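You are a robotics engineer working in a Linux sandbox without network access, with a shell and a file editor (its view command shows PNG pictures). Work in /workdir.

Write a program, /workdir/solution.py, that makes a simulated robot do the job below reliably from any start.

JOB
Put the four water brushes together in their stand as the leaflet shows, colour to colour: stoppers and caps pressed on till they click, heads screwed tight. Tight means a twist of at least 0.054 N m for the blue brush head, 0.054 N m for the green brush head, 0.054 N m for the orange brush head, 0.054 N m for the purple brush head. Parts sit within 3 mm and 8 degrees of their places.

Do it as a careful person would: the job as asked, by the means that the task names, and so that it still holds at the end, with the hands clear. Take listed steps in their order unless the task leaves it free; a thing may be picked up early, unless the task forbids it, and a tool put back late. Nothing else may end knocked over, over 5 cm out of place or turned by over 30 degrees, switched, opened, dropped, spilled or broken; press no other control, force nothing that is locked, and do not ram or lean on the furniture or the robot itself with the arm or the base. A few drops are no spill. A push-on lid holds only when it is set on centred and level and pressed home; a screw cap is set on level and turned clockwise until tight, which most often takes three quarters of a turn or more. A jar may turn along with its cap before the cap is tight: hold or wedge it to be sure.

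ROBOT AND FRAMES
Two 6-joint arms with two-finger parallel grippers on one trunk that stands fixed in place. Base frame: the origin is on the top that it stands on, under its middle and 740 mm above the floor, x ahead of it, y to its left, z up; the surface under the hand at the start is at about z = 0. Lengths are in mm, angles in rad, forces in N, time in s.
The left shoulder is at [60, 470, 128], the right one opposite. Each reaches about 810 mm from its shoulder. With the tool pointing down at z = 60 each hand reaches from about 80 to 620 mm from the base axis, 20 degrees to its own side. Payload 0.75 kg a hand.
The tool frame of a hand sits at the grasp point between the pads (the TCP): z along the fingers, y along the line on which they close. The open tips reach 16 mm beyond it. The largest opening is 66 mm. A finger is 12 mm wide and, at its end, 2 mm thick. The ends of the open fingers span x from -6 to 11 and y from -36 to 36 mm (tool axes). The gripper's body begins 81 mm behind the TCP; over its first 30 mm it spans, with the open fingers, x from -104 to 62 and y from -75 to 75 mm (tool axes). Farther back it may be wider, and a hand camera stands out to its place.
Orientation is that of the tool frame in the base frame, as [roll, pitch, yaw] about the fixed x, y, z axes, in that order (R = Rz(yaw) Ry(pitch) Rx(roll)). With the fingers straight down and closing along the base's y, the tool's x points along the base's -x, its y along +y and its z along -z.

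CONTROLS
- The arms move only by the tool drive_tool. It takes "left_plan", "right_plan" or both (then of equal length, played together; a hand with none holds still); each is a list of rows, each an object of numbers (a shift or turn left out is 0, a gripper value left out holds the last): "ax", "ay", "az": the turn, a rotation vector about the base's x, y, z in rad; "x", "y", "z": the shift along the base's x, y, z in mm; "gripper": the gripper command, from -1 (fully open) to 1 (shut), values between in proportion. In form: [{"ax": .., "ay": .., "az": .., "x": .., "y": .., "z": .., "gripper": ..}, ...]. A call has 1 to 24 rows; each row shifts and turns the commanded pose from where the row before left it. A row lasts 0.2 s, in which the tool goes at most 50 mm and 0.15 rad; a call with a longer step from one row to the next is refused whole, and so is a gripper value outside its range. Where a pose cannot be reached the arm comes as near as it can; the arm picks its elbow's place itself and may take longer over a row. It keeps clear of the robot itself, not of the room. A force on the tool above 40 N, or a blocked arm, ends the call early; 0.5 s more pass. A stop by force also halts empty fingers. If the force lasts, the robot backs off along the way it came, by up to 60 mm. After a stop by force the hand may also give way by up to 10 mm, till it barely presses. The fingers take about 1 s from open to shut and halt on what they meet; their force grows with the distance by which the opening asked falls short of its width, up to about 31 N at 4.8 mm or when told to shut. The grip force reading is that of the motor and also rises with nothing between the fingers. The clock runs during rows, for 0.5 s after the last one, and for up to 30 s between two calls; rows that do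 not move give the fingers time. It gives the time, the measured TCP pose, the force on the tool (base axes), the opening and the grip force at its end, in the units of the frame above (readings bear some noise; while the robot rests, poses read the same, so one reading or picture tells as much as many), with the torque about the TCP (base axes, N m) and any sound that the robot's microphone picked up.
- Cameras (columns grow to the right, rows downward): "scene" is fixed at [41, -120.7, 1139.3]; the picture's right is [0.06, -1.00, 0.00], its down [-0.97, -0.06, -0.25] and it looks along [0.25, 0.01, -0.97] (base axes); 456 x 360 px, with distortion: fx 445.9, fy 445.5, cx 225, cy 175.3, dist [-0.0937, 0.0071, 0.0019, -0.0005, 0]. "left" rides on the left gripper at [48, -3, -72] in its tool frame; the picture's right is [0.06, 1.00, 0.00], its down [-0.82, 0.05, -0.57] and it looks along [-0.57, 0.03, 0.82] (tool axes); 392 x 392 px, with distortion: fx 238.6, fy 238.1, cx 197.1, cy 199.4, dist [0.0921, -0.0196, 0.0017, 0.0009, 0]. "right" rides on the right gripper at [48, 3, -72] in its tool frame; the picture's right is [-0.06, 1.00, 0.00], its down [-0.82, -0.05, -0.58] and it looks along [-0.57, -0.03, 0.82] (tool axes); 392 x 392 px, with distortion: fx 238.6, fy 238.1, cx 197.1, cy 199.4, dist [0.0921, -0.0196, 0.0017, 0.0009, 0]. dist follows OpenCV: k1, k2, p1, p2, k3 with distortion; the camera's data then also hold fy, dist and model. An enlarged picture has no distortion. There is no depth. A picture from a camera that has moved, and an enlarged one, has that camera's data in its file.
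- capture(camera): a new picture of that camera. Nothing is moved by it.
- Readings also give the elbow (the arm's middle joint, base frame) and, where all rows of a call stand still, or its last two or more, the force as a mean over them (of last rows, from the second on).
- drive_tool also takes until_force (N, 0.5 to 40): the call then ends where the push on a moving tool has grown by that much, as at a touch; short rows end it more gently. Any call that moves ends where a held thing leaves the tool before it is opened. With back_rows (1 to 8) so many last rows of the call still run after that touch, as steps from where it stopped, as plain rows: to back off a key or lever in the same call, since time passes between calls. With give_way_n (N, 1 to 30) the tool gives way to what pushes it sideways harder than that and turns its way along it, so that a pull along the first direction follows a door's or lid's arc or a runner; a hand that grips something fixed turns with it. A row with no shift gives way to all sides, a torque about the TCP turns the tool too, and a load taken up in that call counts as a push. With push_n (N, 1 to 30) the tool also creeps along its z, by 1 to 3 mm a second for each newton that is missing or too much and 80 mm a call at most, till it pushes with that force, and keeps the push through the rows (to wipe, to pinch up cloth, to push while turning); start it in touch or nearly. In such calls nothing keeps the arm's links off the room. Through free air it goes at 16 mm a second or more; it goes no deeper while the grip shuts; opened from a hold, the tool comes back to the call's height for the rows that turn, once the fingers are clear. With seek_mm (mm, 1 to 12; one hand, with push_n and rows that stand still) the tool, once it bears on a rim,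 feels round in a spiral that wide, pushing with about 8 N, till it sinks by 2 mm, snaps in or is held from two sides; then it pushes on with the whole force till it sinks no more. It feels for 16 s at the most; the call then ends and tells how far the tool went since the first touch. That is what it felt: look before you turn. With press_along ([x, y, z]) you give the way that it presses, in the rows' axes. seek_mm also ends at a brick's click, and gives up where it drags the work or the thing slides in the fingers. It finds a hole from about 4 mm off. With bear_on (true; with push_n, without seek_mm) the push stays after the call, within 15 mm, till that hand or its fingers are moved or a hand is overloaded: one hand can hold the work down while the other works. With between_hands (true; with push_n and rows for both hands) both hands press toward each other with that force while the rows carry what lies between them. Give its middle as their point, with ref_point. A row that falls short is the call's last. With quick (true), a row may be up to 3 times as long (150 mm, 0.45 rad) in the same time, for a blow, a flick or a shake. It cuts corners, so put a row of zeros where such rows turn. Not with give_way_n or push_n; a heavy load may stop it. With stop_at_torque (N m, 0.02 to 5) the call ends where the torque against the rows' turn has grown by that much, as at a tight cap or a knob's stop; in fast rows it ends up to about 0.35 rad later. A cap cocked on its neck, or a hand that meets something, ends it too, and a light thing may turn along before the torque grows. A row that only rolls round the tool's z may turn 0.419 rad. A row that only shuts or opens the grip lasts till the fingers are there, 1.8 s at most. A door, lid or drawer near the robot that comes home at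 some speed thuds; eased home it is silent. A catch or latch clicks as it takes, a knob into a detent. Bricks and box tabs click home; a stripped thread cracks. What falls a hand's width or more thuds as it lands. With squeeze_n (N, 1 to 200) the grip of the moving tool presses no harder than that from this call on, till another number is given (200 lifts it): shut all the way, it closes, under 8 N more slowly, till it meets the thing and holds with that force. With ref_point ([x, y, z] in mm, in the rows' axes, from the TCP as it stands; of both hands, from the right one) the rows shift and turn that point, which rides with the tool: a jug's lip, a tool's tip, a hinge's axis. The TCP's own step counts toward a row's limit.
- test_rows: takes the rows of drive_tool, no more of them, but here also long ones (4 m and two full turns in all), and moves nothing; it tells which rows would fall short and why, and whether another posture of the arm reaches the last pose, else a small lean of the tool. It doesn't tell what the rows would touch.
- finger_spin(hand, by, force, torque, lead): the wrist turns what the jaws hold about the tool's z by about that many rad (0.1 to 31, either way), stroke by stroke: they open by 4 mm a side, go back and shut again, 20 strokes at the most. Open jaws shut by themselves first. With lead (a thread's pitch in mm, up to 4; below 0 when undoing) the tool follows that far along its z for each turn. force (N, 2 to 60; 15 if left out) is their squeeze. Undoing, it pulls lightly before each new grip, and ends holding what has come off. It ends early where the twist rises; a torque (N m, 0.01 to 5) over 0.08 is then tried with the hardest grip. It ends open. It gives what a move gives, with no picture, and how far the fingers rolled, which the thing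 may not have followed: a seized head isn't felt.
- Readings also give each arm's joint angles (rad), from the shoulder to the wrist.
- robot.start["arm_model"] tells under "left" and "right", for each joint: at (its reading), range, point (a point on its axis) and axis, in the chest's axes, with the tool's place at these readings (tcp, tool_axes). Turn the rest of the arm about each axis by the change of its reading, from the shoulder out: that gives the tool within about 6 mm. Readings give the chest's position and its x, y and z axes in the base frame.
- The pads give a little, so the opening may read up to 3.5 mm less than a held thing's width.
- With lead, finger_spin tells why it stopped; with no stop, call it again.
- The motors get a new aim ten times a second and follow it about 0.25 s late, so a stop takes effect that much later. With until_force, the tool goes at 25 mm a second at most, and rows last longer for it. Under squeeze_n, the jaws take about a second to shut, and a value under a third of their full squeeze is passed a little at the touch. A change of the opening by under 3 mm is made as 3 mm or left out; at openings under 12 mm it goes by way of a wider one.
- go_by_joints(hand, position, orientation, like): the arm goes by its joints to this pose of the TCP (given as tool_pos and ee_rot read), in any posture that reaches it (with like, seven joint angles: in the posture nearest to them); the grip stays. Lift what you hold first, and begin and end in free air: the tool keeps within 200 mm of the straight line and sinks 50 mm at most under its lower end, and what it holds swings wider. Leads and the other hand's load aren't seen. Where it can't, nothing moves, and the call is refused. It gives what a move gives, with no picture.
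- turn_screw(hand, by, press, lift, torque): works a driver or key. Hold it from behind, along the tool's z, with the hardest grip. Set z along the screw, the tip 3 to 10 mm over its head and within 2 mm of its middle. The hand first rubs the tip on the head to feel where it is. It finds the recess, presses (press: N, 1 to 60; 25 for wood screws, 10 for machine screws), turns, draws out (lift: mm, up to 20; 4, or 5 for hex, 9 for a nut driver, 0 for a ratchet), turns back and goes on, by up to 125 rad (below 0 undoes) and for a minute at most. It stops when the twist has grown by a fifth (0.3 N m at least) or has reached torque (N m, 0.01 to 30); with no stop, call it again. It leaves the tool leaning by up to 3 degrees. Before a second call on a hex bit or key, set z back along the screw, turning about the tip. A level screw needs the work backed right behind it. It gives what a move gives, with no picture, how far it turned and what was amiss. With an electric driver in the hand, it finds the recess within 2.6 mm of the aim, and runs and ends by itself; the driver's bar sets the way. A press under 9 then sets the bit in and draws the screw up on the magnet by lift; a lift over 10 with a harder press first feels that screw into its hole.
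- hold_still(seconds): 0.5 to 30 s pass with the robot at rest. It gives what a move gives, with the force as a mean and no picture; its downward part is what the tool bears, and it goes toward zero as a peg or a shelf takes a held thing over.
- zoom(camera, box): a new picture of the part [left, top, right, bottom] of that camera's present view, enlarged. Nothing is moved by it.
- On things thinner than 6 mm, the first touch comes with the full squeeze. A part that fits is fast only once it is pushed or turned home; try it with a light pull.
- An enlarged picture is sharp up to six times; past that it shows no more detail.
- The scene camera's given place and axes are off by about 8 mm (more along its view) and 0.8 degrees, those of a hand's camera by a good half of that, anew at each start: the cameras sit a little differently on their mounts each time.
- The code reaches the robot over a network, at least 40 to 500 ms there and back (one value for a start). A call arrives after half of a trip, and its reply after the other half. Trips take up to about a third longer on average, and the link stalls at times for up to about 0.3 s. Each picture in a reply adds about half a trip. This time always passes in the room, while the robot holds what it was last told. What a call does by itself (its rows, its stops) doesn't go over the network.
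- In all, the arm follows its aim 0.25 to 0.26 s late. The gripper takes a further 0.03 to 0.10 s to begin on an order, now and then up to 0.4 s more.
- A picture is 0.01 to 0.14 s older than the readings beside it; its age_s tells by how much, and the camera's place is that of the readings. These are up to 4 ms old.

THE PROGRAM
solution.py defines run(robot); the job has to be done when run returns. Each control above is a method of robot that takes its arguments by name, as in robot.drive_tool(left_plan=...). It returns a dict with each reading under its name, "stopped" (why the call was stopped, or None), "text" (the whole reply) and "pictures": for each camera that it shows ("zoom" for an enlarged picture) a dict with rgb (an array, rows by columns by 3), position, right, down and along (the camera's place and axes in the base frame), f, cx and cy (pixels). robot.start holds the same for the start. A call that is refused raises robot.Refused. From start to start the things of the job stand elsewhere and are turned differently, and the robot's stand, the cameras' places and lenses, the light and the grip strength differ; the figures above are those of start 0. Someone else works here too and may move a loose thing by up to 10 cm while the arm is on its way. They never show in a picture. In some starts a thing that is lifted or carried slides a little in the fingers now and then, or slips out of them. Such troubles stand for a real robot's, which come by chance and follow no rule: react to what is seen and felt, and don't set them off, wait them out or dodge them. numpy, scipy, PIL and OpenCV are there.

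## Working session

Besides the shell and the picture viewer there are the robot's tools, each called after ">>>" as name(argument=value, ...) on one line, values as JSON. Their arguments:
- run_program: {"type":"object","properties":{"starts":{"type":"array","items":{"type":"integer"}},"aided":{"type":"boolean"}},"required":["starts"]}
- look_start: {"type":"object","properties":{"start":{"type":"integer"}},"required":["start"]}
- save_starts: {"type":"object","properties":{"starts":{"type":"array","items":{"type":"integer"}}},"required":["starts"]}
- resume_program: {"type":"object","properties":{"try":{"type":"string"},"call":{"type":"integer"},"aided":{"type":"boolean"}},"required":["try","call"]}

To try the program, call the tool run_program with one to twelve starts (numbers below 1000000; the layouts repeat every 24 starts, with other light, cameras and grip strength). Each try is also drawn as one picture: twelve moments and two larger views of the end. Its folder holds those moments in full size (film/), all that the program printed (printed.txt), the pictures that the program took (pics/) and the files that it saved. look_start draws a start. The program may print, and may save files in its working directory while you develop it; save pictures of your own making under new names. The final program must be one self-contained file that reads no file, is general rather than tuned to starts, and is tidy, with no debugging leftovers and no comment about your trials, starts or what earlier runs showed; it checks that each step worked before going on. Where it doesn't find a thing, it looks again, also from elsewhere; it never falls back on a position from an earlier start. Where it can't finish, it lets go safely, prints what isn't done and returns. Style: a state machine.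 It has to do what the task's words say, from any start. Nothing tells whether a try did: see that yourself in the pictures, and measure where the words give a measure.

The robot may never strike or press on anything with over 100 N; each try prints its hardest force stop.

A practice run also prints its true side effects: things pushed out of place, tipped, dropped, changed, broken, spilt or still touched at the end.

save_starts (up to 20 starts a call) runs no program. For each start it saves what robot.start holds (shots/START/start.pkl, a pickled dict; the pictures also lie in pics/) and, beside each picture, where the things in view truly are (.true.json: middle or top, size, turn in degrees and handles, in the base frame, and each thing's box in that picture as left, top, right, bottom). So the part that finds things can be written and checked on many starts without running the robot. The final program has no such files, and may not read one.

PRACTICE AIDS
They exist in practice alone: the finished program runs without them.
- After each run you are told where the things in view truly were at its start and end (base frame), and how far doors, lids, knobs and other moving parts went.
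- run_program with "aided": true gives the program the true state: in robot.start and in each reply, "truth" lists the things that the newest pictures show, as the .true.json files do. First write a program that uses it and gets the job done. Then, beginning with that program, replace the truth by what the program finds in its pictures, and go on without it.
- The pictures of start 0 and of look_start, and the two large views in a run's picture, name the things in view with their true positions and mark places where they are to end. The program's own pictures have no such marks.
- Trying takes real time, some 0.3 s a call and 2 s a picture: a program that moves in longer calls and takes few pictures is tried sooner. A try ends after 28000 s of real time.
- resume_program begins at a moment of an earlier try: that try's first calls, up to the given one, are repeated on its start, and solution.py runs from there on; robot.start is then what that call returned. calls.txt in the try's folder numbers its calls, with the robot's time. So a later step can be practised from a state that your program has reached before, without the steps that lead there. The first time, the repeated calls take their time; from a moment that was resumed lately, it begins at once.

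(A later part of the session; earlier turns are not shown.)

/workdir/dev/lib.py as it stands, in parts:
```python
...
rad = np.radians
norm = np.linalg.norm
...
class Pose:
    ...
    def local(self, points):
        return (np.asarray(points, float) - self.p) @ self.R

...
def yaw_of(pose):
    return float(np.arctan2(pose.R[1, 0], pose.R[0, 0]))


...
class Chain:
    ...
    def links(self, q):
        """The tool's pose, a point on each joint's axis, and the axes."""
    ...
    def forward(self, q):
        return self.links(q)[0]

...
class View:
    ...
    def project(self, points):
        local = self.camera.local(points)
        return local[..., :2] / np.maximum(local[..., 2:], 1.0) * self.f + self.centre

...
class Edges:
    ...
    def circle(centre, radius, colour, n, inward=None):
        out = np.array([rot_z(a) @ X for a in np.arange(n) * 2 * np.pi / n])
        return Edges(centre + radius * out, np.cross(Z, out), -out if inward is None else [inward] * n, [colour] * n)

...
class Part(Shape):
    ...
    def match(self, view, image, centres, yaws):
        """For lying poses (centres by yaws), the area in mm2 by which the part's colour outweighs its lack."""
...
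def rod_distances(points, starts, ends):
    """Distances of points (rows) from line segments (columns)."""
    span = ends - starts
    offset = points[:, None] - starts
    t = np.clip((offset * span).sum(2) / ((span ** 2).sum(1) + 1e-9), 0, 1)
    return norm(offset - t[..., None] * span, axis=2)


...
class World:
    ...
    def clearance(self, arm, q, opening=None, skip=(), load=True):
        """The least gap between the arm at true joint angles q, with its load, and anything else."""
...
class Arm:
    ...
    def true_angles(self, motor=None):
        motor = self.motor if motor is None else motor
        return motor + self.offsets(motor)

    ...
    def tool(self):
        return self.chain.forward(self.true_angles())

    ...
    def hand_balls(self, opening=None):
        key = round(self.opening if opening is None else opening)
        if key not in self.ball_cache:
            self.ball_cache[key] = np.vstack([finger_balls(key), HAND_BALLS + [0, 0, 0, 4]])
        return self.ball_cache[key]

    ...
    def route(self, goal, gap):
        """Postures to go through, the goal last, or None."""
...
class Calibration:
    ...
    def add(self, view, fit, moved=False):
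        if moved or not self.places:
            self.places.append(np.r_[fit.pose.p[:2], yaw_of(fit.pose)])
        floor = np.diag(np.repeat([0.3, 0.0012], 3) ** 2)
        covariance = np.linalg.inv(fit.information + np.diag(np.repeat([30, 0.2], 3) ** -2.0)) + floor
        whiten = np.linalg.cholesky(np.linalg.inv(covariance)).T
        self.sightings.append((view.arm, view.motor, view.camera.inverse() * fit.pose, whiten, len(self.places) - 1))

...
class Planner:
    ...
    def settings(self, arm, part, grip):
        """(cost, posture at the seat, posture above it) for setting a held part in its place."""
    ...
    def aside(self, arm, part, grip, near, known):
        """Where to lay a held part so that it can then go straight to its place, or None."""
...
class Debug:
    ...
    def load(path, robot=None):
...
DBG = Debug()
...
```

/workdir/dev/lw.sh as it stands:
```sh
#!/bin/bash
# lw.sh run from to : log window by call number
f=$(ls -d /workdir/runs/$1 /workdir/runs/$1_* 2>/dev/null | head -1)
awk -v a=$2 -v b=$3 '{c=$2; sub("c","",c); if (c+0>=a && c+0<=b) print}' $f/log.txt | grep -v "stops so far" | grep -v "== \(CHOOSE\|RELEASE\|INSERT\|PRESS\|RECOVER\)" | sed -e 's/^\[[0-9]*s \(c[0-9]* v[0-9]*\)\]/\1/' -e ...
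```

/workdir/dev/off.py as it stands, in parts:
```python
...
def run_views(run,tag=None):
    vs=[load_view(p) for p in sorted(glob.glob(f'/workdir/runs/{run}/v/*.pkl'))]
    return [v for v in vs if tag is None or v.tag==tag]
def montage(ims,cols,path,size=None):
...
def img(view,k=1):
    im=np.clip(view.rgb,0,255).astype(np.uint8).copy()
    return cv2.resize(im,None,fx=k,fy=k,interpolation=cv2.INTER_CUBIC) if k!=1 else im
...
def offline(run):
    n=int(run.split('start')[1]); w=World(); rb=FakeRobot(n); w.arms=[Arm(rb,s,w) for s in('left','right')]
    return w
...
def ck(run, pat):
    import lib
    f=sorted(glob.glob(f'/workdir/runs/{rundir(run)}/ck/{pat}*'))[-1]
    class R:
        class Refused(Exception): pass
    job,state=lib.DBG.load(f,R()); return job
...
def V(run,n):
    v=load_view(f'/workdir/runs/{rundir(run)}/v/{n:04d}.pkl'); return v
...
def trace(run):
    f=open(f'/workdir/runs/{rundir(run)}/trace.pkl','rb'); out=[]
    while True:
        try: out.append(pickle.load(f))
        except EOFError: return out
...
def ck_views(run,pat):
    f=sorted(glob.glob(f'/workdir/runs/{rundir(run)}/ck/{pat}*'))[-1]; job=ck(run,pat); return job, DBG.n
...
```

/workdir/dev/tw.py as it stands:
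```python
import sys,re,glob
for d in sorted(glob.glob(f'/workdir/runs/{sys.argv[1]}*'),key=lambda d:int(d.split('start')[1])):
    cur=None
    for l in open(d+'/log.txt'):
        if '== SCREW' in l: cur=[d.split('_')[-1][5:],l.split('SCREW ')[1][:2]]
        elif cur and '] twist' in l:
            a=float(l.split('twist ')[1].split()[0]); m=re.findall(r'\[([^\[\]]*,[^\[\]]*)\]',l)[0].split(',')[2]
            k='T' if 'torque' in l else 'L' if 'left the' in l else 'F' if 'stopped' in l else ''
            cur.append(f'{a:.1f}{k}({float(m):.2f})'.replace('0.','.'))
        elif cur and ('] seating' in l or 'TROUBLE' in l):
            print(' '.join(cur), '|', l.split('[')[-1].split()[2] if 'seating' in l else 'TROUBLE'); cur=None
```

```bash
cd /workdir/dev; grep -n "PRESS green stopper" ../runs/024_start3/log.txt | head -2; grep -n "PRESS purple stopper" ../runs/024_start4/log.txt | head; awk '/PRESS green stopper/{f=1} f{print; n++} n>24{exit}' ../runs/024_start3/log.txt | cut -c1-190 | sed -e 's/  */ /g'; awk '/PRESS purple stopper/{f=1} f{print; n++} n>26{exit}' ../runs/024_start4/log.txt | cut -c1-190 | sed -e 's/  */ /g'
```

```text
185:[484s c371 v86] == PRESS green stopper (real 488 cpu 23)
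217:[649s c438 v107] == PRESS purple stopper (real 591 cpu 27)
[484s c371 v86] == PRESS green stopper (real 488 cpu 23)
[487s c372 v86] press 12 [0.06 0.93 1.04] [2.24 9.46 8.39] 10.50
[489s c373 v86] press 20 [-0.24 0.91 0.91] [ 2.3 8.77 13.23] 10.50
[491s c374 v86] press 28 [-0.51 0.38 0.77] [ 1.67 7.52 17.62] 10.50
[493s c375 v86] reply drive_tool right ['heard: snap'] None
[493s c375 v86] press 36 [0.33 0.16 0.18] [-1.54 -9.9 20.53] heard: snap 10.50
[495s c376 v86] reply drive_tool right ['heard: pop'] None
[495s c376 v86] == RELEASE green stopper (real 506 cpu 23)
[498s c380 v88] == CHECK green stopper (real 511 cpu 23)
[498s c380 v88] stack 0.58 43 [ 0.32 -2.55 -0.12 -1.08 -0.05 -4.72]
[498s c380 v88] seating green stopper 0.67 42 [0.29 0.18 2.24 1.16 0.16 0.11]
[498s c380 v88] truth [1.14 0.21 1.1 ]
[498s c380 v88] == PUSH_HOME green stopper (real 511 cpu 23)
[511s c387 v88] press 12 [-0.88 -0.63 -0.48] [-6.83 11.65 2.37] 0.00
[513s c388 v88] press 20 [-0.94 -0.79 -0.72] [ 0.16 0.19 11.52] 0.00
[515s c389 v88] reply drive_tool left ['heard: snap'] None
[515s c389 v88] press 28 [-0.26 -0.43 -2.07] [-3.47 5.85 12.8 ] heard: snap 0.00
[518s c391 v88] == CHECK green stopper (real 534 cpu 24)
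[528s c398 v90] stack 0.84 85 [ 0.41 0.23 0.06 0.07 -0.5 -1.96]
[528s c398 v90] seating green stopper 0.94 63 [ 0.08 -0. -0.03 0.67 0.51 -0.02]
[528s c398 v90] truth [1.86 1.13 0.03]
[528s c398 v90] == CHOOSE green stopper (real 541 cpu 24)
[528s c398 v90] == INSPECT orange stopper (real 541 cpu 24)
[534s c402 v91] noted ['orange stopper'] unknown [] leads 21
[537s c405 v92] measured orange stopper 0.99 156 [ 2.06 -0.45 1.1 ] [ 0.97 -0.24 0.04]
[649s c438 v107] == PRESS purple stopper (real 591 cpu 27)
[652s c439 v107] press 12 [-0.05 0.37 1.05] [-0.79 -1.99 8.59] 10.60
[654s c440 v107] press 20 [-0.41 -0.12 0.86] [-0.92 -2. 14.4 ] 10.60
[657s c441 v107] press 28 [-0.38 0. 0.84] [-1.57 -1.78 17.64] 10.60
[659s c442 v107] press 36 [-0.99 -0.76 0.46] [-0.96 -2.27 21.35] 10.60
[661s c443 v107] press 44 [-0.87 -0.76 0.44] [-0.41 -1.28 27.61] 10.60
[664s c444 v107] reply drive_tool right ['heard: snap'] None
[664s c444 v107] press 52 [-0.9 -1.04 -0.02] [ 1.39 0.27 31.81] heard: snap 10.40
[665s c445 v107] reply drive_tool right ['heard: pop'] None
[665s c445 v107] == RELEASE purple stopper (real 621 cpu 27)
[668s c449 v109] == CHECK purple stopper (real 627 cpu 27)
[668s c449 v109] stack 0.70 64 [-1.11 0.9 1. 0.37 0.47 2.61]
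[668s c449 v109] seating purple stopper 0.61 45 [-0.2 -1.22 1.92 -4.82 3.43 0.32]
[668s c449 v109] truth [-2.64 -0.1 1.86]
[668s c449 v109] == PUSH_HOME purple stopper (real 628 cpu 27)
[684s c457 v109] press 12 [ 0.65 1.95 -1.54] [-1.2 -7.05 4.35] 0.00
[686s c458 v109] press 20 [ 0.25 1.14 -1.68] [ 0.18 1.5 11.82] 0.00
[689s c459 v109] press 28 [ 0.55 1.9 -2.12] [-0.38 -1.21 15.83] 0.00
[691s c460 v109] press 36 [ 0.72 2.87 -2.37] [-1.46 -5.64 17.77] 0.00
[694s c461 v109] reply drive_tool right ['heard: snap'] None
[694s c461 v109] press 44 [ 0.77 2.82 -3.14] [-0.7 -2.19 23. ] heard: snap 0.00
[697s c463 v109] == CHECK purple stopper (real 663 cpu 27)
[707s c470 v111] stack 0.83 69 [-0.6 -1.75 1.16 -0.83 0.47 0.25]
[707s c470 v111] seating purple stopper 0.67 42 [-0.16 -0.03 -0.06 1.01 -0.27 -0.02]
[707s c470 v111] truth [-3.58 1.26 1.09]
[707s c470 v111] == CHOOSE purple stopper (real 670 cpu 27)
[707s c470 v111] == FIND blue stopper (real 670 cpu 27)
```

```bash
cd /workdir/dev; cat > hd.py <<'E'
import re,glob,collections,sys
C=collections.Counter()
for d in sorted(glob.glob(f'/workdir/runs/{sys.argv[1]}_start*')):
    st=''
    for l in open(d+'/log.txt'):
        m=re.match(r'\[(\d+)s c(\d+) v(\d+)\] (.*)',l)
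        if not m: continue
        t=m.group(4)
        if t.startswith('=='): w=t[3:].split(' (real')[0].split(); st=w[0]+' '+(w[-1] if len(w)>1 else '')
        elif 'reply' in t:
            for x in eval(t[t.index('['):t.rindex(']')+1]): C[(re.sub(r'[-\d.]+|left|right','#',x)[:90],st)]+=1
for k,v in sorted(C.items()): print(v,*k,sep=' : ')
E
python3 hd.py 024 | cut -c1-150 | head -50; python3 tw.py 024 | cut -c1-200 | head -40
```

```text
5 : hardest press of base, trunk or arm so far: # N : CHECK cap
21 : hardest press of base, trunk or arm so far: # N : CHECK head
5 : hardest press of base, trunk or arm so far: # N : CHECK stopper
1 : hardest press of base, trunk or arm so far: # N : FINISH cap
8 : hardest press of base, trunk or arm so far: # N : INSERT cap
12 : hardest press of base, trunk or arm so far: # N : INSERT head
3 : hardest press of base, trunk or arm so far: # N : INSERT stopper
32 : hardest press of base, trunk or arm so far: # N : INSPECT cap
20 : hardest press of base, trunk or arm so far: # N : INSPECT head
19 : hardest press of base, trunk or arm so far: # N : INSPECT stopper
5 : hardest press of base, trunk or arm so far: # N : LAY_ASIDE cap
5 : hardest press of base, trunk or arm so far: # N : LAY_ASIDE stopper
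34 : hardest press of base, trunk or arm so far: # N : LINE_UP cap
28 : hardest press of base, trunk or arm so far: # N : LINE_UP head
21 : hardest press of base, trunk or arm so far: # N : LINE_UP stopper
22 : hardest press of base, trunk or arm so far: # N : PRESS cap
14 : hardest press of base, trunk or arm so far: # N : PRESS stopper
10 : hardest press of base, trunk or arm so far: # N : PUSH_HOME cap
15 : hardest press of base, trunk or arm so far: # N : PUSH_HOME stopper
2 : hardest press of base, trunk or arm so far: # N : RECOVER cap
8 : hardest press of base, trunk or arm so far: # N : RELEASE cap
8 : hardest press of base, trunk or arm so far: # N : RELEASE head
6 : hardest press of base, trunk or arm so far: # N : RELEASE stopper
218 : hardest press of base, trunk or arm so far: # N : SCREW head
59 : hardest press of base, trunk or arm so far: # N : TAKE cap
31 : hardest press of base, trunk or arm so far: # N : TAKE head
29 : hardest press of base, trunk or arm so far: # N : TAKE stopper
2 : heard: pop : PRESS stopper
28 : heard: snap : PRESS cap
28 : heard: snap : PRESS stopper
1 : heard: snap : PUSH_HOME cap
12 : heard: snap : PUSH_HOME stopper
1 : stopped (# hand): the arm was blocked (upper arm on something outside); the commanded pose : TAKE stopper
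14 : stopped in row # (# hand): the force on the tool passed its limit at # N (the readings are : PUSH_HOME cap
1 : stopped in row # (# hand): the force on the tool passed its limit at # N (the readings are : TAKE cap
21 : stopped in row # (# hand): the held thing # the tool; the commanded pose is now the measur : SCREW head
1 : stopped in row # (# hand): the held thing # the tool; the commanded pose is now the measur : TAKE barrel
87 : stopped in row # (# hand): the torque grew by the amount asked; the commanded pose is now  : SCREW head
21 : stops so far: # : CHECK head
5 : stops so far: # : CHECK stopper
12 : stops so far: # : INSERT head
3 : stops so far: # : INSERT stopper
4 : stops so far: # : INSPECT cap
20 : stops so far: # : INSPECT head
19 : stops so far: # : INSPECT stopper
5 : stops so far: # : LAY_ASIDE stopper
28 : stops so far: # : LINE_UP head
21 : stops so far: # : LINE_UP stopper
14 : stops so far: # : PRESS stopper
15 : stops so far: # : PUSH_HOME stopper
1 bl 5.2(.14) 5.2(.12) 5.2(.15) 5.0T(-.09) .5T(-.02) | 0.17
1 gr 5.2(.12) 5.2(.16) 5.2(.14) 3.9T(-.05) .2T(-.10) | -1.55
2 gr 5.2(.11) 5.2(.12) 5.2(.10) 4.6L(-.04) 1.5L(-.06) .7T(.00) 1.1L(-.07) .6T(.00) .2T(-.08) | 0.28
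2 or 5.2(.13) 5.2(.14) 5.2(.07) 3.8T(-.05) .7T(.02) | 0.02
3 bl 5.2(.11) 5.2(.11) 5.2(.13) 3.5T(-.03) .3T(-.05) | -0.23
3 gr 5.2(.12) 5.2(.12) 5.2(.15) 3.6T(-.08) .3T(-.06) | -0.56
3 or 5.2(.14) 5.2(.14) 5.2(.15) 3.8T(-.03) .5T(-.02) | 0.3
3 pu 5.2(.11) 5.2(.14) 5.2(.10) 3.7T(-.04) .7T(.04) | 0.14
4 or 5.2(.10) 5.2(.11) 5.2(.10) 3.7T(-.08) .7T(-.10) | 0.01
4 pu 5.2(.09) 5.2(.09) 5.2(.09) 3.7T(-.05) .3T(-.05) | 0.43
5 bl 5.2(.10) 5.2(.14) 5.2(.11) 4.1T(-.09) .4T(-.08) | 0.4
5 pu 5.2(.14) 5.2(.12) 5.2(.10) 3.6T(-.15) .4T(-.07) | 0.26
5 gr 5.2(.11) 5.2(.11) 5.2(.13) 4.0T(-.04) 1.2(.22) 1.6L(-.03) .3T(-.14) .2T(-.12) | 0.29
6 bl 5.2(.17) 5.2(.17) 5.2(.15) 3.5T(-.01) .5T(.07) | -0.24
6 pu 5.2(.15) 5.2(.12) 5.2(.13) 3.8T(-.07) .9T(-.07) | 0.4
7 bl 5.2(.19) 5.2(.11) 5.2(.13) 3.6T(-.06) .6T(-.07) | 0.16
7 gr 5.2(.08) 5.2(.09) 5.2(.10) 3.8T(-.03) 1.2L(-.04) 1.4L(-.15) .8T(-.04) 1.2L(-.12) .6T(-.15) .7T(.04) | 0.1
7 or 5.2(.17) 5.2(.15) 5.2(.12) 4.1T(-.02) 1.1L(-.12) .3T(-.09) .4T(-.13) | 0.3
7 pu 5.2(.14) 5.2(.12) 5.2(.11) 3.7T(-.09) 1.2(.24) .6T(-.06) .6T(-.05) | 0.29
8 bl 5.2(.12) 5.2(.08) 5.2(.10) 4.7L(-.10) | TROUBLE
8 bl 1.4L(-.10) .4T(-.10) .4T(-.07) | -0.26
8 gr 5.2(.11) 5.2(.10) 5.2(.10) 3.9T(-.09) .2T(-.11) | -1.07
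8 or 5.2(.12) 5.2(.13) 5.2(.10) 3.9T(-.05) 1.2L(-.11) .9T(-.08) .3T(-.08) | 0.03
8 pu 5.2(.13) 5.2(.11) 5.2(.14) 3.7T(-.06) .7T(.00) | -0.01
9 bl 5.2(.14) 5.2(.13) 5.2(.13) 4.0T(-.02) .3T(-.10) | 0.7
9 gr 5.2(.15) 5.2(.13) 5.2(.17) 3.8T(-.04) 1.2L(-.07) .7T(-.08) 1.2L(-.08) .3T(-.13) 1.2L(.00) .8T(-.06) .2T(-.10) | -0.02
9 or 5.2(.11) 5.2(.15) 5.2(.12) 3.9T(-.11) .2T(-.09) | 0.22
9 pu 5.2(.12) 5.2(.15) 5.2(.21) 3.9T(-.06) .3T(-.11) | -1.3
10 bl 5.2(.13) 5.2(.11) 5.2(.11) 4.8L(-.12) 1.3L(-.12) .7T(.01) .7T(-.01) | 0.02
10 gr 5.2(.15) 5.2(.12) 5.2(.18) 3.7T(-.05) 1.2(.16) .6T(-.08) 1.0L(-.13) .6T(-.02) .2T(-.08) | -0.26
10 pu 5.2(.14) 5.2(.14) 5.2(.13) 4.0T(-.08) 1.2L(-.05) 1.6L(-.11) .3T(-.13) .3T(-.07) | 0.01
11 gr 5.2(.17) 5.2(.14) 5.2(.15) 3.7T(-.06) .6T(-.07) | 0.23
11 or 5.2(.17) 5.2(.16) 5.2(.20) 3.7T(-.03) .5T(-.11) | 0.42
11 pu 5.2(.09) 5.2(.12) 5.2(.09) 3.6T(-.02) .4T(-.08) | 1.2
12 bl 5.2(.18) 5.2(.15) 5.2(.18) 3.8T(-.06) .2T(-.16) | TROUBLE
12 gr 5.2(.18) 5.2(.13) 5.2(.11) 4.1T(-.14) 1.2L(.05) .4T(-.09) 1.2L(.06) .3T(-.07) .4T(-.12) | -0.2
12 pu 5.2(.14) 5.2(.12) 5.2(.13) 4.0T(-.10) .3T(-.13) | 0.17
```

```bash
cd /workdir/dev; cat > mv.py <<'E'
"""mv.py RUN : things that moved between views although they were not the part in work"""
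from off import *
for d in sorted(glob.glob(f'/workdir/runs/{sys.argv[1]}*'),key=lambda s:int(s.split('start')[1])):
    last={};tags=[];out=[]
    for f in sorted(glob.glob(d+'/v/*.pkl')):
        v=pickle.load(open(f,'rb')); n=int(f[-8:-4]); tags.append((n,v['tag']))
        for t in v['truth'] or []:
            name=t['name'].replace(' brush ',' '); c=np.array(t['centre'])
            if name in last:
                m,c0=last[name]; mine=[tg for k,tg in tags if k>=m and name in tg and tg.startswith(('TAKE','LINE','RELEASE','LAY'))]
                if norm(c-c0)>(3.5 if 'stand' in name else 8) and not mine: out.append(f"{name.replace('brush ','')} {norm(c-c0):.0f}mm v{m}-{n} ({v['tag']})")
            last[name]=(n,c)
    print(d.split('start')[1],'; '.join(out)[:700])
E
python3 mv.py 024
```

```text
1 
2 
3 
4 
5 blue cap 14mm v129-130 (INSPECT orange head)
6 stand 21mm v100-101 (INSPECT orange barrel); blue barrel 21mm v100-101 (INSPECT orange barrel); purple barrel 20mm v100-101 (INSPECT orange barrel)
7 
8 stand 6mm v151-152 (CHECK blue head)
9 
10 
11 
12 
```

```bash
cd /workdir/dev; grep -n " v99\]\| v100\]\| v101\]" ../runs/024_start6/log.txt | cut -c1-200 | sed -e 's/  */ /g' | tail -22; grep -n " v151\]" ../runs/024_start8/log.txt | cut -c1-220 | sed -e 's/  */ /g' | tail -8;  grep -n " v129\]" ../runs/024_start5/log.txt | cut -c1-220 | sed -e 's/  */ /g' | tail -4
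```

```text
143:[551s c380 v100] grip 0.59 119 [-0.47 -0.44 1.73 -1.4 0.4 -0.66] at [ 1.11 -0.12 8.98]
144:[551s c380 v100] stand 0.45 43 [-0.59 -0.64 -0.46 -0.01 -0.03 -0.26]
145:[551s c380 v100] TROUBLE: the stand is not where it was
146:[551s c380 v100] == RECOVER orange barrel (real 485 cpu 30)
147:[551s c380 v100] == LAY_ASIDE orange barrel (real 485 cpu 30)
148:[566s c387 v100] == CHOOSE orange barrel (real 500 cpu 30)
149:[566s c387 v100] == INSPECT orange barrel (real 500 cpu 30)
150:[568s c390 v101] noted [] unknown [] leads 21
377:[1281s c727 v151] twist 5.19 None [0.15, 0.24, 0.08] 18.40 [-0.08 -0.3 23.91]
378:[1299s c733 v151] twist 5.19 None [0.01, -0.02, 0.1] 18.60 [-0.36 -0.13 22.08]
379:[1316s c739 v151] reply drive_tool left ['stopped in row 22 (left hand): the held thing left the tool; the commanded pose is now the measured one'] stopped in row 22 (left hand): the held thing left the tool; the 
380:[1316s c739 v151] twist 4.74 stopped in row 22 (left hand): the held thing left the tool; the commanded pose is now the measured one [0.05, 0.12, -0.1] 0.00 [-5.55 11.11 24.74]
381:[1330s c746 v151] TROUBLE: the fingers missed the blue head
382:[1330s c746 v151] == RECOVER blue head (real 1296 cpu 40)
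383:[1336s c749 v151] == CHOOSE blue head (real 1304 cpu 40)
384:[1336s c749 v151] == CHECK blue head (real 1304 cpu 40)
382:[940s c625 v129] == RECOVER green head (real 947 cpu 30)
383:[940s c625 v129] == LAY_ASIDE green head (real 947 cpu 30)
384:[952s c630 v129] == CHOOSE green head (real 958 cpu 30)
385:[952s c630 v129] == INSPECT orange head (real 958 cpu 30)
```

```bash
cd /workdir/dev; cat > t10.py <<'E'
from off import *
job=ck('024_start6','0380_LAY'); w=job.world; T=trace('024_start6')
np.set_printoptions(precision=1,suppress=True,linewidth=200)
print(w.stand.p,np.degrees(yaw_of(w.stand)),[ (a.side,w.stand.local(a.tool().p)) for a in w.arms])
for side,cmd,arm_name,motor,force,mom,tag,c in T:
    if 379<=c<=390:
        a=w.arms[side=='right']; q0=a.true_angles(); q=a.true_angles(motor)
        cl=[w.clearance(a,q0+t*(q-q0)) for t in np.linspace(0,1,21)]
        a.motor=motor; print(c,side,arm_name,w.stand.local(a.tool().p),force,'clear',np.round(cl[:8]),min(cl).round(1))
E
python3 t10.py; for v in 100 101; do python3 - <<E
import pickle
for t in pickle.load(open('/workdir/runs/024_start6/v/0$v.pkl','rb'))['truth']:
    if 'stand' in t['name']: print(t)
E
done
```

```text
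[351.  -12.6   0. ] -88.56550245428478 [('left', array([ 30.4,  -9. , 114.3])), ('right', array([131.1,  40.7, 130.7]))]
{'name': 'brush stand', 'centre': [346.0, -18.0, 23.0], 'size': [250.0, 90.0, 46.0], 'yaw': -89.0, 'tilt': 0, 'foot_top_z': [0.0, 46.0]}
{'name': 'brush stand', 'centre': [342.0, 3.0, 23.0], 'size': [250.0, 90.0, 46.0], 'yaw': -89.0, 'tilt': 0, 'foot_top_z': [0.0, 46.0]}Traceback (most recent call last):
  File "/workdir/dev/t10.py", line 9, in <module>
    a.motor=motor; print(c,side,arm_name,w.stand.local(a.tool().p),force,'clear',np.round(cl[:8]),min(cl).round(1))
                                                                                                  ^^^^^^^^^^^^^
AttributeError: 'float' object has no attribute 'round'
```

```bash
cd /workdir/dev; sed -i 's/min(cl).round(1)/round(min(cl),1)/' t10.py; python3 t10.py
```

```text
[351.  -12.6   0. ] -88.56550245428478 [('left', array([ 30.4,  -9. , 114.3])), ('right', array([131.1,  40.7, 130.7]))]
379 right hold_still [131.1  40.8 130.6] [2.  0.1 3.9] clear [36. 36. 36. 36. 36. 36. 36. 36.] 36.2
381 right go_by_joints [422.2 -33.1 296.5] [ 4.1  0.  -0.3] clear [ 36.  50.  65.  75.  82.  91. 100. 111.] 36.2
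382 left go_by_joints [-81.6 -59.7 123.8] [  3.7 -13.7  -1.8] clear [13. 13. 13. 13. 14. 14. 15. 16.] 12.8
383 left go_by_joints [-182.  -153.3   64. ] [ 0.9 -3.3  1.8] clear [37. 40. 42. 44. 47. 51. 55. 58.] 37.4
384 left drive_tool [-181.9 -156.6   20.2] [ 1.6 -2.4 10.1] clear [48. 46. 43. 41. 39. 37. 34. 32.] 3.9
385 left drive_tool [-182.8 -156.4   20. ] [-0.6  5.6 -1.2] clear [4. 4. 4. 4. 4. 4. 4. 4.] 3.9
386 left drive_tool [-182.8 -157.    20. ] [-1.   2.4 -1. ] clear [4. 4. 4. 4. 4. 4. 4. 4.] 4.0
387 left drive_tool [-186.8 -156.7   60. ] [-0.8 -0.5 -5.8] clear [ 4.  6.  8. 10. 12. 14. 16. 18.] 4.0
388 left go_by_joints [-162.3 -159.1  160.9] [-0.3  0.4 -4.7] clear [44. 49. 52. 56. 60. 65. 69. 73.] 44.2
389 left hold_still [-161.8 -159.2  161.3] [-1.2 -0.2 -5.7] clear [130. 130. 130. 130. 129. 129. 129. 129.] 129.3
```

```bash
cd /workdir/dev; grep -h "travel:" ../runs/024_start*/log.txt | sed -e 's/^\[[^]]*\]//' | cut -c1-330 | sed -e 's/[0-9]\+/#/g' | sort | uniq -c | sort -rn | head -5; grep -c "travel:" ../runs/024_start*/log.txt | tr '\n' ' '; ./lw.sh 024_start3 862 880 | head -20
```

```text
    149  travel: the arm refused a move (it found no way there; nothing moved)
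      1  travel: a move fell short (stopped (right hand): the arm was blocked (upper arm on something outside); the commanded pose is now the measured one)
../runs/024_start1/log.txt:19 ../runs/024_start10/log.txt:3 ../runs/024_start11/log.txt:3 ../runs/024_start12/log.txt:3 ../runs/024_start2/log.txt:17 ../runs/024_start3/log.txt:43 ../runs/024_start4/log.txt:3 ../runs/024_start5/log.txt:9 ../runs/024_start6/log.txt:4 ../runs/024_start7/log.txt:1 ../runs/024_start8/log.txt:45 ../runs/024_start9/log.txt:0 c863 v160 aimed green cap 0.93 88 [ 0.57 0.34 -1.94] [ 0.01 -0.02 0.72]
c868 v160 shut 16.50 33.00 [ 0.08 1.24 -1.61] [-6.63 -7.48 8.78]
c870 v160 == LAY_ASIDE green cap
c871 v160 travel: the arm refused a move (it found no way there; nothing moved)
c871 v160 TROUBLE: no clear way
c871 v160 == LINE_UP green cap
c871 v160 TROUBLE: no clear way
c871 v160 == LINE_UP green cap
c871 v160 TROUBLE: no clear way
c871 v160 == LAY_ASIDE green cap
c871 v160 travel: the arm refused a move (it found no way there; nothing moved)
c871 v160 TROUBLE: no clear way
c871 v160 == LINE_UP green cap
c871 v160 TROUBLE: no clear way
c871 v160 == LINE_UP green cap
c871 v160 TROUBLE: no clear way
c871 v160 == LAY_ASIDE green cap
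c871 v160 travel: the arm refused a move (it found no way there; nothing moved)
c871 v160 TROUBLE: no clear way
c871 v160 == LINE_UP green cap
```

```bash
cd /workdir/dev; cat > t11.py <<'E'
from off import *
import re
np.set_printoptions(precision=2,suppress=True,linewidth=200)
for d in sorted(glob.glob('/workdir/runs/024_start*')):
    run=os.path.basename(d); T=trace(run); st=''; seen=set(); w=offline(run)
    for l in open(d+'/log.txt'):
        m=re.match(r'\[(\d+)s c(\d+) v(\d+)\] (.*)',l)
        if not m: continue
        if m.group(4).startswith('=='): st=m.group(4)[3:].split(' (')[0]
        if 'refused' in l and m.group(2) not in seen:
            c=int(m.group(2)); seen.add(m.group(2))
            nxt=[t for t in T if t[7]>c][:1]
            if not nxt: continue
            side=nxt[0][0]; prev=[t for t in T if t[7]<=c and t[0]==side][-1]; a=w.arms[side=='right']
            print(run[9:],c,st,side[0],prev[3],a.chain.forward(prev[3]).p.round(),'->',nxt[0][2][:5],nxt[0][3]) if len(seen)<5 else 0
E
python3 t11.py | sed -e 's/  */ /g' | cut -c1-170
```

```text
1 249 LINE_UP purple barrel l [0.62 0.06 2.14 0.36 1.15 0.94] [253. 252. 60.] -> go_by [0.8 0.28 1.81 0.01 1.42 0.07]
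1 268 LINE_UP purple barrel l [ 0.82 0.3 1.8 -0. 1.42 0.08] [287. 228. 59.] -> go_by [ 0.96 0.25 1.87 -0.21 1.33 -0.46]
1 287 LINE_UP purple barrel l [ 0.96 0.25 1.87 -0.21 1.35 -0.49] [281. 227. 60.] -> go_by [0.65 0.25 1.88 0.23 1.33 0.6 ]
1 306 LINE_UP purple barrel l [0.63 0.24 1.9 0.25 1.32 0.57] [293. 240. 58.] -> go_by [ 1.07 0.1 2.09 -0.41 1.09 -1.01]
10 966 LINE_UP purple head l [0.85 0.9 0.69 0.52 1. 2.01] [446. -92. 116.] -> go_by [0.84 0.83 0.33 0.45 1.4 2.21]
10 967 LINE_UP purple head l [0.84 0.83 0.33 0.45 1.4 2.21] [422. -62. 259.] -> go_by [0.64 0.58 0.89 0.35 1.62 1.32]
11 663 LINE_UP purple head r [ 0.81 -0.34 1.54 -0.74 1.44 0.73] [ 373. -337. 414.] -> go_by [ 0.13 0.48 1.46 0.25 1.36 -2.31]
12 155 LINE_UP green barrel l [ 0.39 -0.09 2.32 0.21 1.21 0.66] [242. 352. 60.] -> go_by [ 0.9 0. 2.21 -0.05 1.33 0.06]
2 238 LINE_UP purple barrel l [ 0.52 0.38 1.65 -0.04 1.32 -0.07] [408. 281. 57.] -> go_by [ 0.71 0.2 1.91 -0.05 1.24 -0.1 ]
2 257 LINE_UP purple barrel l [ 0.7 0.19 1.94 -0.05 1.22 -0.11] [318. 265. 58.] -> go_by [0.61 0.17 1.95 0.08 1.2 0.51]
2 276 LINE_UP purple barrel l [0.59 0.16 1.98 0.1 1.18 0.49] [320. 276. 58.] -> go_by [ 0.8 0.15 1.98 -0.19 1.17 -0.71]
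2 296 LINE_UP purple barrel l [ 0.81 0.12 2.02 -0.19 1.14 -0.72] [306. 259. 60.] -> go_by [ 0.82 -0.07 2.26 -0.24 0.82 -2.23]
4 197 LINE_UP orange barrel r [ 1.2 0.9 0.71 -0.01 1.53 1.34] [267. 63. 58.] -> go_by [ 1.46 1. 0.48 -0.01 1.59 2.2 ]
5 457 LINE_UP orange stopper r [-0.17 0.04 2.18 0.45 0.93 1.29] [ 386. -457. 56.] -> go_by [0.17 0.12 2.06 0.01 1.3 0.09]
5 624 LINE_UP green head r [ 0.87 -0.01 2.13 0.02 0.72 -0.27] [ 298. -185. 79.] -> go_by [ 0.74 -0.1 1.65 0.93 1.44 -0.78]
5 625 LINE_UP green head r [ 0.74 -0.1 1.65 0.93 1.44 -0.78] [ 217. -112. 321.] -> go_by [ 1.27 1.03 0.43 -0.16 1.4 0.41]
6 321 LAY_ASIDE green barrel l [ 1.42 0.43 1.41 -1.45 1.32 1.76] [328. -4. 259.] -> drive [ 1.42 0.64 1.57 -1.53 1.28 2.14]
6 539 LINE_UP orange barrel l [ 1.55 0.03 2.25 -0.7 0.93 -1.26] [168. 166. 61.] -> go_by [0.91 0.16 1.8 0.35 1.51 0.75]
8 469 LINE_UP blue stopper r [ 0.47 0.11 1.21 -0.13 2.13 2.71] [ 358. -345. 304.] -> go_by [ 0.25 0.51 1.39 0.22 1.42 -2.16]
```

```bash
cd /workdir/dev; cat > t12.py <<'E'
from off import *
np.set_printoptions(precision=2,suppress=True,linewidth=200)
DBG.say=lambda *a:None
def info(a,q0,q):
    P=np.array([a.chain.forward(q0+t*(q-q0)).p for t in np.linspace(0,1,21)])
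    dev=rod_distances(P,P[:1],P[-1:]).max(); sink=min(P[0,2],P[-1,2])-P[:,2].min()
    def trunk(q):
        tool,j,_=a.chain.links(q); b=a.hand_balls(); pts=np.vstack([tool(b[:,:3]),j[2:4]]); r=np.r_[b[:,3],44,42]
        return (norm(pts[:,:2],axis=1)-r).min()
    return 'dev %d sink %d trunk %d/%d'%(dev,sink,min(trunk(q0+t*(q-q0)) for t in np.linspace(0,1,21)),trunk(q))
for s,c in ((1,'0248_LINE'),(1,'0267_LINE'),(10,'0965_LINE'),(12,'0154_LINE'),(2,'0237_LINE'),(4,'0196_LINE'),(5,'0456_LINE'),(5,'0623_LINE'),(6,'0538_LINE'),(3,'0870_LAY')):
    fs=[f for f in sorted(glob.glob(f'/workdir/runs/024_start{s}/ck/*{c[5:]}*')) if int(c[:4])-2<=int(os.path.basename(f)[:4])<=int(c[:4])+1]
    job=ck(f'024_start{s}',os.path.basename(fs[0])[:9]); a,p=job.arm,job.part
    a.other.motor=np.array([0.12, -0.3, 1.65, 0, 1.75, 0.1])
    goals=[x[2] for x in job.planner.settings(a,p,p.grip)] if 'LINE' in c else [job.planner.aside(a,p,p.grip,p.last_seen,{})[2]]
    for g in goals[:2]:
        way=a.route(g,22) or a.route(g,12); q=a.true_angles()
        print(s,c,p.name,a.side,'goal',g,a.chain.forward(g).p.round())
        for v in way or []: print('     ',v-q,info(a,q,v)); q=v
E
python3 t12.py | sed -e 's/  */ /g'
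```

```text
1 0248_LINE purple barrel left goal [ 1.3 -0.11 2.51 -0.76 -0.54 0.53] [ 99. 65. 137.]
 [ 0.68 -0.47 0.06 -2.39 -1.59 1.03] dev 167 sink 2 trunk 99/99
 [ 0. 0.29 0.31 1.27 -0.13 -1.39] dev 19 sink 0 trunk 80/99
1 0267_LINE purple barrel left goal [ 1.3 -0.11 2.51 -0.76 -0.54 0.53] [ 99. 65. 138.]
 [ 0.48 -0.71 0.4 -2.03 -1.85 1.89] dev 174 sink 0 trunk 99/99
 [ 0. 0.29 0.31 1.27 -0.13 -1.39] dev 19 sink 0 trunk 80/99
10 0965_LINE purple head left goal [ 1.38 0.73 0.95 -1.03 1.09 1.41] [ 330. -113. 180.]
 [ 0. -0.04 -0.17 -0.08 0.17 0.13] dev 1 sink 0 trunk 314/314
 [ 0.58 -0.35 -0.22 -1.39 0.51 -1.19] dev 33 sink 0 trunk 85/85
 [-0.05 0.18 0.51 -0.13 -0.45 0.56] dev 18 sink 0 trunk 85/133
12 0154_LINE green barrel left goal [ 1.06 0.26 2. 2.02 0.53 -2.3 ] [237. -34. 137.]
 [ 0.69 0.35 -0.33 1.72 -0.65 -2.98] dev 17 sink 0 trunk 159/159
2 0237_LINE purple barrel left goal [ 1.28 0.3 2.09 -0.37 -0.64 0.25] [172. -61. 136.]
 [ 0.79 -0.36 0.24 -1.06 -1.57 1.07] dev 124 sink 0 trunk 84/84
 [ 0. 0.28 0.21 0.7 -0.39 -0.75] dev 14 sink 0 trunk 78/84
4 0196_LINE orange barrel right goal [ 0.92 0.25 2.38 -0.8 -1.16 0.36] [217. -50. 134.]
 [-0.26 -1.04 1.5 -1.14 -2.41 -0.44] dev 164 sink 0 trunk 191/191
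 [ 0. 0.4 0.17 0.31 -0.34 -0.55] dev 7 sink 0 trunk 189/191
5 0456_LINE orange stopper right goal [ 0.53 0.34 1.73 1.21 1.41 -2.05] [ 322. -101. 171.]
 [ 0.73 0.29 -0.45 0.72 0.44 -3.38] dev 43 sink 0 trunk 321/321
5 0623_LINE green head right goal [ 0.58 0.41 2.17 -0.79 -1.44 0.4 ] [376. -98. 178.]
 [-0.27 0.05 -0.1 -0.97 -1.86 1.01] dev 98 sink 0 trunk 269/321
 [ 0. 0.36 0.13 0.11 -0.33 -0.38] dev 6 sink 0 trunk 321/321
5 0623_LINE green head right goal [ 0.58 0.41 2.17 2.35 1.44 -2.74] [376. -98. 178.]
 [-0.13 -0.09 -0.49 0.92 0.72 -0.51] dev 20 sink 0 trunk 228/228
 [-0.13 0.5 0.52 1.37 -0.04 -2. ] dev 37 sink 0 trunk 222/321
6 0538_LINE orange barrel left goal [ 1.36 0.63 1.28 -1.11 1.25 1.78] [340. -22. 138.]
 [-0.16 0.61 -0.98 -0.45 0.27 3. ] dev 15 sink 0 trunk 74/125
3 0870_LAY green cap right goal [ 1.38 0.58 1.28 -0.17 1.07 -2.48] [190. 60. 68.]
 [-0.02 -0.29 -0.29 0.04 0.56 0.17] dev 16 sink 0 trunk 329/329
 [ 0.61 -0.02 0.81 -0.52 -0.99 -3.49] dev 36 sink 0 trunk 70/71
```

```bash
cd /workdir/dev; cp -r src src_024; cat > t13.py <<'E'
from off import *
ims=[]
for s,c in ((1,'0388'),(4,'0372')):
    run=f'024_start{s}'; job,n=ck_views(run,c+'_RECOVER')
    for k in (n-1,n):
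        v=V(run,k); im=img(v,2)
        for h,col in ((0,(255,0,0)),(12,(0,255,0)),(20,(0,128,255))):
            a=rad(22.5+45*np.arange(9)); P=np.column_stack([60+105*np.cos(a),-470+105*np.sin(a),0*a+h])
            P=np.vstack([np.linspace(p,q,30) for p,q in zip(P,P[1:])])
            for p in v.project(P)*2:
                if np.abs(p).max()<2000: cv2.circle(im,tuple(p.round().astype(int)),2,col,-1)
        ims.append(255*(im/255.)**0.6)
montage(ims,4,'/workdir/my/m.png',330)
E
python3 t13.py
```

```text
(no output)
```

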